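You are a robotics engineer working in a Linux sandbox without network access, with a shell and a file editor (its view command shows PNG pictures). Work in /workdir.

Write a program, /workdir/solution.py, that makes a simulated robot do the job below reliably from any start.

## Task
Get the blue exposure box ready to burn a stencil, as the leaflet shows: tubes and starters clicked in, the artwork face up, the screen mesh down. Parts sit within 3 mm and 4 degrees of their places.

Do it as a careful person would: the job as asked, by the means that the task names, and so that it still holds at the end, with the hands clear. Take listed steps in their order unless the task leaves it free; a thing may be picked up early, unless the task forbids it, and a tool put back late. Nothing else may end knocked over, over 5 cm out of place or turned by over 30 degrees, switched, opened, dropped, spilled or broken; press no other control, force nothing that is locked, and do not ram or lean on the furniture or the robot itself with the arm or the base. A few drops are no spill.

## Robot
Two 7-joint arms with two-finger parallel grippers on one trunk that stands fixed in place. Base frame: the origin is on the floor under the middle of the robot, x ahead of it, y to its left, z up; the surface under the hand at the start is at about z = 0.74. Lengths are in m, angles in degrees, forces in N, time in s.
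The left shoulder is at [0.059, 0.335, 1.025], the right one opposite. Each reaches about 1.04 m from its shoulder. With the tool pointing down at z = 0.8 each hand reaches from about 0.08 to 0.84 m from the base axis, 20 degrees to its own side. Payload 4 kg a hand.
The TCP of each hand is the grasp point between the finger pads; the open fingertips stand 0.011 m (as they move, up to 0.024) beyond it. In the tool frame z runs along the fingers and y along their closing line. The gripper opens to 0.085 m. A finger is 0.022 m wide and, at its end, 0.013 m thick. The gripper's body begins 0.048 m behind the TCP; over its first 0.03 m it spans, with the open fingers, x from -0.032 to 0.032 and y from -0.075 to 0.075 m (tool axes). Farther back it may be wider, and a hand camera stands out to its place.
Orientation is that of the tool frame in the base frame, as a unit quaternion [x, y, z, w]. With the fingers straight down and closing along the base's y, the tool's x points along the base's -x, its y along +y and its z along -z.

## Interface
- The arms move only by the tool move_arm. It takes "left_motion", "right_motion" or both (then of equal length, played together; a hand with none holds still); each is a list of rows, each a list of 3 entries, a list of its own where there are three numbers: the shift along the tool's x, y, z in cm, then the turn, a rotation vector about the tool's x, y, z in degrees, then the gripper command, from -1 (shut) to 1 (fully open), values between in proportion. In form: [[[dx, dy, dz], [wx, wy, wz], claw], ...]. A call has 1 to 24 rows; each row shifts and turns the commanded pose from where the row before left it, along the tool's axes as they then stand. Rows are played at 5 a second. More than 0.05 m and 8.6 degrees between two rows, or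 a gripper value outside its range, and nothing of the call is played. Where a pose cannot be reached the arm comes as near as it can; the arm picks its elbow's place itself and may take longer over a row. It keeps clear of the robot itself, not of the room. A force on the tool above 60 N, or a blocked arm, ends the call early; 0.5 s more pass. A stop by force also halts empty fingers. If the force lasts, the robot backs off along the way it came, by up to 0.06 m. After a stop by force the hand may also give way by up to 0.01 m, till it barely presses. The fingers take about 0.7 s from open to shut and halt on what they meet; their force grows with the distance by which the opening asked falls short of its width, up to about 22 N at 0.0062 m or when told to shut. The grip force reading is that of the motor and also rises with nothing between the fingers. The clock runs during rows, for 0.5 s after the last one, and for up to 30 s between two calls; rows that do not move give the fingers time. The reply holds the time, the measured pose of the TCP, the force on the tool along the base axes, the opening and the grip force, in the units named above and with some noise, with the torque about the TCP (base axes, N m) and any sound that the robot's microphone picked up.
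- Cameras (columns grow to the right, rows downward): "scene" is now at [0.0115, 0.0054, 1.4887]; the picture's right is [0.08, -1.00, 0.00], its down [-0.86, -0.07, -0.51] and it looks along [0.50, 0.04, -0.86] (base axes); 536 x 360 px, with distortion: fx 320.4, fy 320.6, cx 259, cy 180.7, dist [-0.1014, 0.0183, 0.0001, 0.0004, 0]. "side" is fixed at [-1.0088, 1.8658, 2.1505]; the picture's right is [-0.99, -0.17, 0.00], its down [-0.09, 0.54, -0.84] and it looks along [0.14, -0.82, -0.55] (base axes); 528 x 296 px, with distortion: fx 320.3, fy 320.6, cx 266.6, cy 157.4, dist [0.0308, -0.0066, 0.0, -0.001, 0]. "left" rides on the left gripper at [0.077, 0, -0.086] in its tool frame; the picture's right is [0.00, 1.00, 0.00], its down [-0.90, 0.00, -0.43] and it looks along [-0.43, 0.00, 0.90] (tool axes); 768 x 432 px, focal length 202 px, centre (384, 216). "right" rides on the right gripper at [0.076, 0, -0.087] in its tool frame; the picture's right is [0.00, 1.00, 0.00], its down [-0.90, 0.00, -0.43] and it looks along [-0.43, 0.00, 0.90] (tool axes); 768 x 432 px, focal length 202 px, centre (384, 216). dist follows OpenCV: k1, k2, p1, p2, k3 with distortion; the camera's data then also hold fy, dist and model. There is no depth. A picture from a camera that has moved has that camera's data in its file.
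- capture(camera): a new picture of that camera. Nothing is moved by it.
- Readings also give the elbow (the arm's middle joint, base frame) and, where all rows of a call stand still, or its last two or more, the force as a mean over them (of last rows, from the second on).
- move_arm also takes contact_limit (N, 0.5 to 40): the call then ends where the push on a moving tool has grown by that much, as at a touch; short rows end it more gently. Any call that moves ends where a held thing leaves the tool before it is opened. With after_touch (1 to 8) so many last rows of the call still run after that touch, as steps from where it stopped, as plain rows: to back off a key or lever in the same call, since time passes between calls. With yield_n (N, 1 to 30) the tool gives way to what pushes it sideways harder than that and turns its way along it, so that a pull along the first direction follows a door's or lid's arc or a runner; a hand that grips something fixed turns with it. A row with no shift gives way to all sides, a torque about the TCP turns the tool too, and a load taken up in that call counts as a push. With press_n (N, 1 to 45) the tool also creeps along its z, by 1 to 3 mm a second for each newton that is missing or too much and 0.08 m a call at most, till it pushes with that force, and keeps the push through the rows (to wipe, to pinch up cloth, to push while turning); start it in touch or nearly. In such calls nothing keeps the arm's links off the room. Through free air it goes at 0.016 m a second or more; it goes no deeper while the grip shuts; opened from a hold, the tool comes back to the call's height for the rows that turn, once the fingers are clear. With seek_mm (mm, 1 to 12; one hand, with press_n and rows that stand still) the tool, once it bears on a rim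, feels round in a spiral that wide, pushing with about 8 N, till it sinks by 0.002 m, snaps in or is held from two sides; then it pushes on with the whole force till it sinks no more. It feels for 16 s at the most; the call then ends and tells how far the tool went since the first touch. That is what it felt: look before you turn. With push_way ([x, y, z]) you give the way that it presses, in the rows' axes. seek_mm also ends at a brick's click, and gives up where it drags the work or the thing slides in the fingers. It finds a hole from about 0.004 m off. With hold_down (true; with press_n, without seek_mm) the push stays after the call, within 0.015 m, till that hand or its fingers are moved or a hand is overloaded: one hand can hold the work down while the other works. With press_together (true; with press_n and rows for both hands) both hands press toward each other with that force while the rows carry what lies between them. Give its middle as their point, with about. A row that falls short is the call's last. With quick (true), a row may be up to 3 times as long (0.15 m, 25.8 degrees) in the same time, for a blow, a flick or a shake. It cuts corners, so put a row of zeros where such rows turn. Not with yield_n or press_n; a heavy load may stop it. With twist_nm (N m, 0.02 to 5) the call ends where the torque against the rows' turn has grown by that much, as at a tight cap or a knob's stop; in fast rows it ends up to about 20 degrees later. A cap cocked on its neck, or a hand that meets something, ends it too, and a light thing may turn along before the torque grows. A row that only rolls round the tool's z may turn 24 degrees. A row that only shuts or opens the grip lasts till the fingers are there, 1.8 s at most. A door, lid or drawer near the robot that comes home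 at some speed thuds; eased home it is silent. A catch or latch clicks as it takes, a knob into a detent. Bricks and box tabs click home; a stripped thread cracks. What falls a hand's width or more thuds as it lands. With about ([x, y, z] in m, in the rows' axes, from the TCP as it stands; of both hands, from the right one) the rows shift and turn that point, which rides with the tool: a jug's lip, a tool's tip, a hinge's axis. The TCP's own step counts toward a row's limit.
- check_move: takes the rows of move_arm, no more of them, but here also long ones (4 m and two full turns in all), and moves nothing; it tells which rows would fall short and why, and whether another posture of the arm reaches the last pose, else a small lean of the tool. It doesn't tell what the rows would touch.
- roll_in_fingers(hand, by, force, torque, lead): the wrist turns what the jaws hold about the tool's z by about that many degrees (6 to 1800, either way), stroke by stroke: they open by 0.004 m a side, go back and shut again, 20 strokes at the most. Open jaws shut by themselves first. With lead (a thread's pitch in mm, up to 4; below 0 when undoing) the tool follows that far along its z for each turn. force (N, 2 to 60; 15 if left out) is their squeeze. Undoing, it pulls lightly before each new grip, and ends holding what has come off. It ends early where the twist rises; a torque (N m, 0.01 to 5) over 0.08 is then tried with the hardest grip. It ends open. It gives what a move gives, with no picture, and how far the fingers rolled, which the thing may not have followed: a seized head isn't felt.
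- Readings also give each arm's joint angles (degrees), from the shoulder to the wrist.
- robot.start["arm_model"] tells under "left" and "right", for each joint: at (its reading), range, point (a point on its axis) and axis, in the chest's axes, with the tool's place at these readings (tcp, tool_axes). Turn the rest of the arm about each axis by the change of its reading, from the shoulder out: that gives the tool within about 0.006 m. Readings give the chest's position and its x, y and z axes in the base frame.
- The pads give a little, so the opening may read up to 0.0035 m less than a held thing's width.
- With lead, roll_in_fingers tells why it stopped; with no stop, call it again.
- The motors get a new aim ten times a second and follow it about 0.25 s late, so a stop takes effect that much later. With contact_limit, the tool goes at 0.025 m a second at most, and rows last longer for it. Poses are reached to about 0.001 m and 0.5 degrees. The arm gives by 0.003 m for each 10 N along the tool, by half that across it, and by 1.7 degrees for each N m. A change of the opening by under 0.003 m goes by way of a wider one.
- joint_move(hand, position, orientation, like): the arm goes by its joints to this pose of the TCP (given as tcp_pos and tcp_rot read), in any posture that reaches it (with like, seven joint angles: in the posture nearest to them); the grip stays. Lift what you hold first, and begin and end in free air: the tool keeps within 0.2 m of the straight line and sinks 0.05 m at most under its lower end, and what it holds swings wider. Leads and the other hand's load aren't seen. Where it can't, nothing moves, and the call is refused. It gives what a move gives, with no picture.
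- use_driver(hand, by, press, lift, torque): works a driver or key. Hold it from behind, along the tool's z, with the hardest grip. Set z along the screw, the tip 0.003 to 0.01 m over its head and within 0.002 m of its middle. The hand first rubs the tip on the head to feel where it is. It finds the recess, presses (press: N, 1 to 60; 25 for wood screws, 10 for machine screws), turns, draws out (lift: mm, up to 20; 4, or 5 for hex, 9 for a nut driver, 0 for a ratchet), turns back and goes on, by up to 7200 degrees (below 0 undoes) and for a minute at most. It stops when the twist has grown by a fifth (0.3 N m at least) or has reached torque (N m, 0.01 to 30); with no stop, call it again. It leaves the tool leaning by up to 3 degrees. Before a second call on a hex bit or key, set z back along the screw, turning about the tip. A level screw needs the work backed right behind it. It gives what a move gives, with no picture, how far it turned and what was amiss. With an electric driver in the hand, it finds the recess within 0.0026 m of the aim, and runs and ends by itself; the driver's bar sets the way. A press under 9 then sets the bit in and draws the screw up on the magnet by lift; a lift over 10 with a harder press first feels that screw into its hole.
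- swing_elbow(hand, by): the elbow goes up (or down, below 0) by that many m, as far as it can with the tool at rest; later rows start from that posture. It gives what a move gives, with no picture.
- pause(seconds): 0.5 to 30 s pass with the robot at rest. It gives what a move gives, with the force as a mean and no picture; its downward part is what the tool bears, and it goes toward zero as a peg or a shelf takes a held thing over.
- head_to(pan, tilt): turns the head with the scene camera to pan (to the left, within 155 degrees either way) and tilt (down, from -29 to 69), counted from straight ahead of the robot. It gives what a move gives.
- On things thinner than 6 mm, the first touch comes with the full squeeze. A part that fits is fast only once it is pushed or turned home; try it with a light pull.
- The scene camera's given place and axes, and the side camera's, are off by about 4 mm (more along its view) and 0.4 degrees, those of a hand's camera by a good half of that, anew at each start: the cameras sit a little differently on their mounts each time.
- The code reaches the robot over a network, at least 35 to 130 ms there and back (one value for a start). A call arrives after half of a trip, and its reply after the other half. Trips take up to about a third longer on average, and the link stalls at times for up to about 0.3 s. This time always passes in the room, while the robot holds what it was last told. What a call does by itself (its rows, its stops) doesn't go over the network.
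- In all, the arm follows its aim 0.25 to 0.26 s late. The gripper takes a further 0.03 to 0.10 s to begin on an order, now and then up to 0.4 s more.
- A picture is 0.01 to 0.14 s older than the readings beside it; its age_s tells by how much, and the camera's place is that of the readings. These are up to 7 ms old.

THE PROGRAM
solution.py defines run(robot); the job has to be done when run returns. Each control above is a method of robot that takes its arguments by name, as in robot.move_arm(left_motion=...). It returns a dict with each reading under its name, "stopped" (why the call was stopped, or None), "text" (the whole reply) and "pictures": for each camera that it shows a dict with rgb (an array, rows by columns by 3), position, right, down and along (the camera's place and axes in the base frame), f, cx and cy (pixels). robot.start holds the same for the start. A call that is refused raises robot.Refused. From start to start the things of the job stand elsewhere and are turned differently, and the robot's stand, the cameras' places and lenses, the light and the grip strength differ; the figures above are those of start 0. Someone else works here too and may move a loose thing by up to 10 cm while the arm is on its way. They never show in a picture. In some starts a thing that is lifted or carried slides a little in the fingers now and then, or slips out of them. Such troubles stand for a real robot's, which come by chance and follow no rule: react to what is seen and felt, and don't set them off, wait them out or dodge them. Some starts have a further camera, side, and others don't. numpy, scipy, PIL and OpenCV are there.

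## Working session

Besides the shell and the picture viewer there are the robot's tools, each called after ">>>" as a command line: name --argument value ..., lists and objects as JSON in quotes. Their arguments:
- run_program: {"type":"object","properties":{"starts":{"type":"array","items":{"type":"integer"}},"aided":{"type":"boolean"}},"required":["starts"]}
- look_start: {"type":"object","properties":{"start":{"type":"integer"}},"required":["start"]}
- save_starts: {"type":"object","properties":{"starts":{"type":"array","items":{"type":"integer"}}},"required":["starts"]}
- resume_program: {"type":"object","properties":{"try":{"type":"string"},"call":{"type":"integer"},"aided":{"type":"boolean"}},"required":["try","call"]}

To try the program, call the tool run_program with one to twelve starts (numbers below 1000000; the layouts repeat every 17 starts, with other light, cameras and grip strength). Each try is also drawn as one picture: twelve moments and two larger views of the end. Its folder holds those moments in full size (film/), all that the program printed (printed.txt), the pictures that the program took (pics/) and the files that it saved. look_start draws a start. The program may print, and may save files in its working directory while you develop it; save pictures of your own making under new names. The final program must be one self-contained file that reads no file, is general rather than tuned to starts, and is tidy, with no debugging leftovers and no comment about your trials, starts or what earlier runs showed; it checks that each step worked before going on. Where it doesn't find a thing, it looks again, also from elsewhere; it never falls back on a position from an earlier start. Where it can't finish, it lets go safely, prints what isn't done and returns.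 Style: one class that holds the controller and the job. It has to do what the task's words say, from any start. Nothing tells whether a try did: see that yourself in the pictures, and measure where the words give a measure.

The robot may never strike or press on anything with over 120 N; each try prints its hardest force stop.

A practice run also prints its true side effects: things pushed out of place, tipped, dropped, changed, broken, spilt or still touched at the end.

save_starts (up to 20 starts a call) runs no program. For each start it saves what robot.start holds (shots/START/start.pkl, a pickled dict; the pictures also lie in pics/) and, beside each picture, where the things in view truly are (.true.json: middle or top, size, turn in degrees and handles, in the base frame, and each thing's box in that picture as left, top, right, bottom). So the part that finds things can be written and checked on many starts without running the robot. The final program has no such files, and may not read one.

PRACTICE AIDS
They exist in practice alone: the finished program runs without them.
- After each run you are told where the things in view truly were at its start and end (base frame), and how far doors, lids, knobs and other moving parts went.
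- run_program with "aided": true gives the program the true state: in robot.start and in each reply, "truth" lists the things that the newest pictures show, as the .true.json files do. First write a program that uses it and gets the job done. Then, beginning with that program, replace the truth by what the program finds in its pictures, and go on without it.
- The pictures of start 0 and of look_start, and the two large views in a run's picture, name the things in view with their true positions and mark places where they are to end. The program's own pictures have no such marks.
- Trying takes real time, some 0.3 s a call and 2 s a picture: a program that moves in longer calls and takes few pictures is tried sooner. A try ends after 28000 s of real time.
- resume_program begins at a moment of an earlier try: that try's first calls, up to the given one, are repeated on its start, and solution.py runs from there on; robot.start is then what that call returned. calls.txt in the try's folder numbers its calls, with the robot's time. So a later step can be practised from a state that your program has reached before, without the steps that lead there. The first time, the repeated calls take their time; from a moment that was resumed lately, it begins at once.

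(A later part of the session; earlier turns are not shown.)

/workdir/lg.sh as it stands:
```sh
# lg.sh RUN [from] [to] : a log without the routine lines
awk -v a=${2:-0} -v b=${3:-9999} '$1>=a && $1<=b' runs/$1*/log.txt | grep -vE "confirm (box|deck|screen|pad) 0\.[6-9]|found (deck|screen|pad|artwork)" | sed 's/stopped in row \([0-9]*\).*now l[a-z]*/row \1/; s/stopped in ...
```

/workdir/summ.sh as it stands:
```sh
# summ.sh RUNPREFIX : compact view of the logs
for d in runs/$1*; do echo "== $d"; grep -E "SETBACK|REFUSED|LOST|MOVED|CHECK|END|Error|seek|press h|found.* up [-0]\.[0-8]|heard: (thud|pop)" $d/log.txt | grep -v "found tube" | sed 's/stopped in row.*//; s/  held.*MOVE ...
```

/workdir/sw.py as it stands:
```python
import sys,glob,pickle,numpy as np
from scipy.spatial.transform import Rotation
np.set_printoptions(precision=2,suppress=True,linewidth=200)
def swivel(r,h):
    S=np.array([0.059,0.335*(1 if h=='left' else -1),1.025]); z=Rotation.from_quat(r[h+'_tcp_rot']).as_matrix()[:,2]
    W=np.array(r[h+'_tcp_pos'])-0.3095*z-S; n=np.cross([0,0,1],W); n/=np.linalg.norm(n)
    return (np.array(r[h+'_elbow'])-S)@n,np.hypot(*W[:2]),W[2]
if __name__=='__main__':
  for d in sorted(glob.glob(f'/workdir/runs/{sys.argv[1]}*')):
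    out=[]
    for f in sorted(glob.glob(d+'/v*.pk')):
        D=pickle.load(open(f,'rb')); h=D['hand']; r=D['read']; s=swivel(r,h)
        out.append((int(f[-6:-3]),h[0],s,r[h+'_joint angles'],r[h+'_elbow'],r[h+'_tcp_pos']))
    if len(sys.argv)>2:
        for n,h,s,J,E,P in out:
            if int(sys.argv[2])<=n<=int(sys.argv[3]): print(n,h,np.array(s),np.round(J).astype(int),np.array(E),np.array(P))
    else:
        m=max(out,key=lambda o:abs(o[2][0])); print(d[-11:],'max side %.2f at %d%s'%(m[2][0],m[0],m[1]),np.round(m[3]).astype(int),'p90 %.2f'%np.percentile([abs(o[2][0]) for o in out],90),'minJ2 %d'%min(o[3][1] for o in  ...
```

>>> run_program --starts '[63,64,65,66,67,68]' --aided true

```text
start 63: the program ran to its end; ended at 871 s after 494 calls; force stops 0; side effects: none; picture: runs/023_start63/film.png
truly, at the start (base frame, m): exposure box middle [0.404, -0.014, 0.771], turned -162.0 degrees; window deck middle [0.508, 0.332, 0.773], turned 2.0 degrees; artwork plate middle [0.292, 0.328, 0.761], turned -91.0 degrees; coated screen middle [0.557, -0.362, 0.767], turned -177.0 degrees; pressure pad middle [0.375, -0.271, 0.775], turned -90.0 degrees; ring weight middle [0.251, 0.156, 0.75], turned 20.0 degrees; ring weight middle [0.578, 0.137, 0.75], turned 84.0 degrees; lamp tube middle [0.256, -0.27, 0.76], turned -90.0 degrees; lamp tube middle [0.308, -0.493, 0.748], turned -175.0 degrees; lamp starter middle [0.411, -0.157, 0.758], turned 172.0 degrees; lamp starter middle [0.504, -0.523, 0.758], turned -51.0 degrees; lamp board middle [0.409, -0.311, 0.75], turned -90.0 degrees; blue ink pot middle [0.772, -0.62, 0.784], turned -111.0 degrees; leaflet middle [0.742, 0.003, 0.873], turned -98.0 degrees; red ink pot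 middle [0.822, -0.53, 0.784], turned -108.0 degrees; deck board middle [0.392, 0.327, 0.749], turned -91.0 degrees
truly, at the end (base frame, m): exposure box middle [0.404, -0.014, 0.771], turned -162.0 degrees; window deck middle [0.405, -0.013, 0.81], turned 18.0 degrees; artwork plate middle [0.405, -0.014, 0.805], turned 18.0 degrees; coated screen middle [0.405, -0.014, 0.818], turned -162.0 degrees; pressure pad middle [0.405, -0.014, 0.837], turned -162.0 degrees; ring weight middle [0.447, 0.0, 0.843], turned 145.0 degrees; ring weight middle [0.364, -0.028, 0.843], turned 68.0 degrees; green t-shirt middle [0.448, 0.637, 0.766]; lamp board middle [0.409, -0.311, 0.75], turned -90.0 degrees; deck board middle [0.392, 0.327, 0.749], turned -91.0 degrees
The box is ready.

start 64: the program ran to its end; ended at 889 s after 468 calls; force stops 0; side effects: none; picture: runs/023_start64/film.png
truly, at the start (base frame, m): exposure box middle [0.571, 0.153, 0.771], turned -4.0 degrees; window deck middle [0.71, 0.451, 0.769], turned 79.0 degrees; artwork plate middle [0.451, 0.405, 0.761], turned -91.0 degrees; coated screen middle [0.707, -0.232, 0.768], turned -15.0 degrees; pressure pad middle [0.544, -0.159, 0.775], turned -92.0 degrees; ring weight middle [0.451, 0.597, 0.75], turned -88.0 degrees; ring weight middle [0.546, 0.588, 0.75], turned -28.0 degrees; lamp tube middle [0.415, -0.021, 0.753], turned -89.0 degrees; lamp tube middle [0.447, -0.269, 0.756], turned 175.0 degrees; lamp starter middle [0.445, -0.378, 0.758], turned 68.0 degrees; lamp starter middle [0.369, -0.152, 0.758], turned 141.0 degrees; deck board middle [0.551, 0.403, 0.749], turned -91.0 degrees; lamp board middle [0.577, -0.201, 0.75], turned -92.0 degrees
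truly, at the end (base frame, m): exposure box middle [0.571, 0.153, 0.771], turned -4.0 degrees; window deck middle [0.572, 0.154, 0.81], turned -4.0 degrees; artwork plate middle [0.571, 0.154, 0.805], turned 176.0 degrees; coated screen middle [0.571, 0.153, 0.818], turned -4.0 degrees; pressure pad middle [0.57, 0.154, 0.837], turned -4.0 degrees; ring weight middle [0.614, 0.151, 0.843], turned -103.0 degrees; ring weight middle [0.528, 0.157, 0.843], turned -117.0 degrees; lamp tube middle [0.574, 0.199, 0.774], turned -4.0 degrees; lamp tube middle [0.571, 0.157, 0.774], turned 176.0 degrees; deck board middle [0.551, 0.403, 0.749], turned -91.0 degrees; lamp board middle [0.577, -0.201, 0.75], turned -92.0 degrees; green t-shirt middle [0.598, 0.738, 0.766]
The box is ready.

start 65: the program ran to its end; ended at 953 s after 542 calls; force stops 0; side effects: none; picture: runs/023_start65/film.png
truly, at the start (base frame, m): exposure box middle [0.642, 0.022, 0.771], turned 171.0 degrees; window deck middle [0.626, 0.245, 0.773], turned 10.0 degrees; artwork plate middle [0.464, 0.288, 0.761], turned -81.0 degrees; coated screen middle [0.605, -0.444, 0.76], turned -79.0 degrees; pressure pad middle [0.576, -0.169, 0.775], turned -74.0 degrees; ring weight middle [0.502, 0.417, 0.758], turned 82.0 degrees; ring weight middle [0.382, 0.329, 0.757], turned -51.0 degrees; lamp tube middle [0.398, -0.034, 0.748], turned -114.0 degrees; lamp tube middle [0.528, -0.283, 0.756], turned -2.0 degrees; lamp starter middle [0.4, -0.422, 0.766], turned 156.0 degrees; lamp starter middle [0.471, -0.115, 0.758], turned 130.0 degrees; lamp board middle [0.561, -0.306, 0.75], turned -88.0 degrees; deck board middle [0.563, 0.303, 0.749], turned -81.0 degrees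; leaflet middle [0.885, -0.011, 0.873], turned -90.0 degrees
truly, at the end (base frame, m): exposure box middle [0.642, 0.022, 0.771], turned 171.0 degrees; window deck middle [0.642, 0.022, 0.81], turned -9.0 degrees; artwork plate middle [0.642, 0.022, 0.805], turned -8.0 degrees; coated screen middle [0.642, 0.023, 0.818], turned -8.0 degrees; pressure pad middle [0.642, 0.022, 0.837], turned -9.0 degrees; ring weight middle [0.685, 0.016, 0.843], turned 126.0 degrees; ring weight middle [0.599, 0.029, 0.843], turned 4.0 degrees; lamp tube middle [0.635, -0.024, 0.774], turned -9.0 degrees; lamp tube middle [0.641, 0.018, 0.774], turned -9.0 degrees; lamp board middle [0.561, -0.306, 0.75], turned -88.0 degrees; green t-shirt middle [0.598, 0.638, 0.766]; deck board middle [0.563, 0.303, 0.749], turned -81.0 degrees
The box is ready.

start 66: the program ran to its end; ended at 881 s after 464 calls; force stops 0; side effects: none; picture: runs/023_start66/film.png
truly, at the start (base frame, m): exposure box middle [0.548, 0.15, 0.771], turned 12.0 degrees; window deck middle [0.757, 0.458, 0.773], turned 71.0 degrees; artwork plate middle [0.525, 0.403, 0.761], turned -90.0 degrees; coated screen middle [0.741, -0.253, 0.768], turned 179.0 degrees; pressure pad middle [0.625, -0.414, 0.772], turned 50.0 degrees; ring weight middle [0.48, 0.602, 0.75], turned 162.0 degrees; ring weight middle [0.589, 0.312, 0.758], turned -175.0 degrees; lamp tube middle [0.475, -0.183, 0.76], turned -95.0 degrees; lamp tube middle [0.596, -0.049, 0.748], turned -176.0 degrees; lamp starter middle [0.592, 0.014, 0.758], turned 56.0 degrees; lamp starter middle [0.416, -0.293, 0.758], turned -49.0 degrees; deck board middle [0.625, 0.403, 0.749], turned -90.0 degrees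; lamp board middle [0.624, -0.236, 0.75], turned -95.0 degrees
truly, at the end (base frame, m): exposure box middle [0.548, 0.15, 0.771], turned 12.0 degrees; window deck middle [0.547, 0.149, 0.81], turned 11.0 degrees; artwork plate middle [0.547, 0.149, 0.805], turned 11.0 degrees; coated screen middle [0.548, 0.149, 0.818], turned -169.0 degrees; pressure pad middle [0.548, 0.149, 0.837], turned -169.0 degrees; ring weight middle [0.505, 0.141, 0.843], turned 168.0 degrees; ring weight middle [0.59, 0.157, 0.843], turned -158.0 degrees; lamp tube middle [0.538, 0.195, 0.774], turned -168.0 degrees; deck board middle [0.625, 0.403, 0.749], turned -90.0 degrees; lamp board middle [0.624, -0.236, 0.75], turned -95.0 degrees; green t-shirt middle [0.648, 0.738, 0.766]
The box is ready.

start 67: the program ran to its end; ended at 945 s after 514 calls; force stops 0; side effects: none; picture: runs/023_start67/film.png
truly, at the start (base frame, m): exposure box middle [0.688, 0.026, 0.771], turned -107.0 degrees; window deck middle [0.679, 0.407, 0.773], turned 69.0 degrees; artwork plate middle [0.494, 0.373, 0.761], turned -92.0 degrees; coated screen middle [0.774, -0.36, 0.768], turned -37.0 degrees; pressure pad middle [0.54, -0.418, 0.774], turned 18.0 degrees; ring weight middle [0.431, 0.444, 0.758], turned -165.0 degrees; ring weight middle [0.569, 0.205, 0.75], turned -94.0 degrees; lamp tube middle [0.478, -0.226, 0.76], turned -97.0 degrees; lamp tube middle [0.559, -0.218, 0.756], turned -96.0 degrees; lamp starter middle [0.498, -0.322, 0.766], turned -100.0 degrees; lamp starter middle [0.469, -0.072, 0.758], turned 113.0 degrees; deck board middle [0.593, 0.369, 0.749], turned -92.0 degrees; lamp board middle [0.625, -0.283, 0.75], turned -97.0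 degrees
truly, at the end (base frame, m): exposure box middle [0.688, 0.026, 0.771], turned -107.0 degrees; window deck middle [0.688, 0.025, 0.81], turned 73.0 degrees; artwork plate middle [0.688, 0.026, 0.805], turned -108.0 degrees; coated screen middle [0.687, 0.026, 0.818], turned 73.0 degrees; pressure pad middle [0.687, 0.027, 0.837], turned 74.0 degrees; ring weight middle [0.7, 0.068, 0.843], turned -88.0 degrees; ring weight middle [0.676, -0.015, 0.843], turned 130.0 degrees; lamp tube middle [0.732, 0.012, 0.774], turned -107.0 degrees; lamp tube middle [0.692, 0.024, 0.774], turned -107.0 degrees; deck board middle [0.593, 0.369, 0.749], turned -92.0 degrees; lamp board middle [0.625, -0.283, 0.75], turned -97.0 degrees; green t-shirt middle [0.648, 0.688, 0.766]
The box is ready.

start 68: the program ran to its end; ended at 806 s after 460 calls; force stops 0; side effects: none; picture: runs/023_start68/film.png
truly, at the start (base frame, m): exposure box middle [0.469, 0.058, 0.771], turned 92.0 degrees; window deck middle [0.65, 0.48, 0.773], turned -120.0 degrees; artwork plate middle [0.462, 0.41, 0.761], turned -90.0 degrees; coated screen middle [0.656, -0.209, 0.768], turned -91.0 degrees; pressure pad middle [0.698, 0.046, 0.767], turned 90.0 degrees; ring weight middle [0.411, 0.533, 0.758], turned 10.0 degrees; ring weight middle [0.693, 0.186, 0.75], turned 7.0 degrees; lamp tube middle [0.406, -0.166, 0.76], turned -91.0 degrees; lamp tube middle [0.56, -0.345, 0.755], turned 97.0 degrees; lamp starter middle [0.467, -0.432, 0.758], turned 155.0 degrees; lamp starter middle [0.473, -0.368, 0.758], turned 23.0 degrees; deck board middle [0.562, 0.41, 0.749], turned -90.0 degrees; lamp board middle [0.559, -0.208, 0.75], turned -91.0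 degrees; leaflet middle [0.877, 0.099, 0.873], turned -83.0 degrees
truly, at the end (base frame, m): exposure box middle [0.469, 0.058, 0.771], turned 92.0 degrees; window deck middle [0.47, 0.058, 0.81], turned 92.0 degrees; artwork plate middle [0.47, 0.058, 0.805], turned 91.0 degrees; coated screen middle [0.469, 0.058, 0.818], turned -89.0 degrees; pressure pad middle [0.47, 0.058, 0.837], turned 91.0 degrees; ring weight middle [0.47, 0.015, 0.843], turned -156.0 degrees; ring weight middle [0.468, 0.101, 0.843], turned -29.0 degrees; lamp tube middle [0.465, 0.058, 0.774], turned -88.0 degrees; lamp tube middle [0.423, 0.057, 0.774], turned 92.0 degrees; deck board middle [0.562, 0.41, 0.749], turned -90.0 degrees; lamp board middle [0.559, -0.208, 0.75], turned -91.0 degrees; green t-shirt middle [0.598, 0.738, 0.766]
The box is ready.
```

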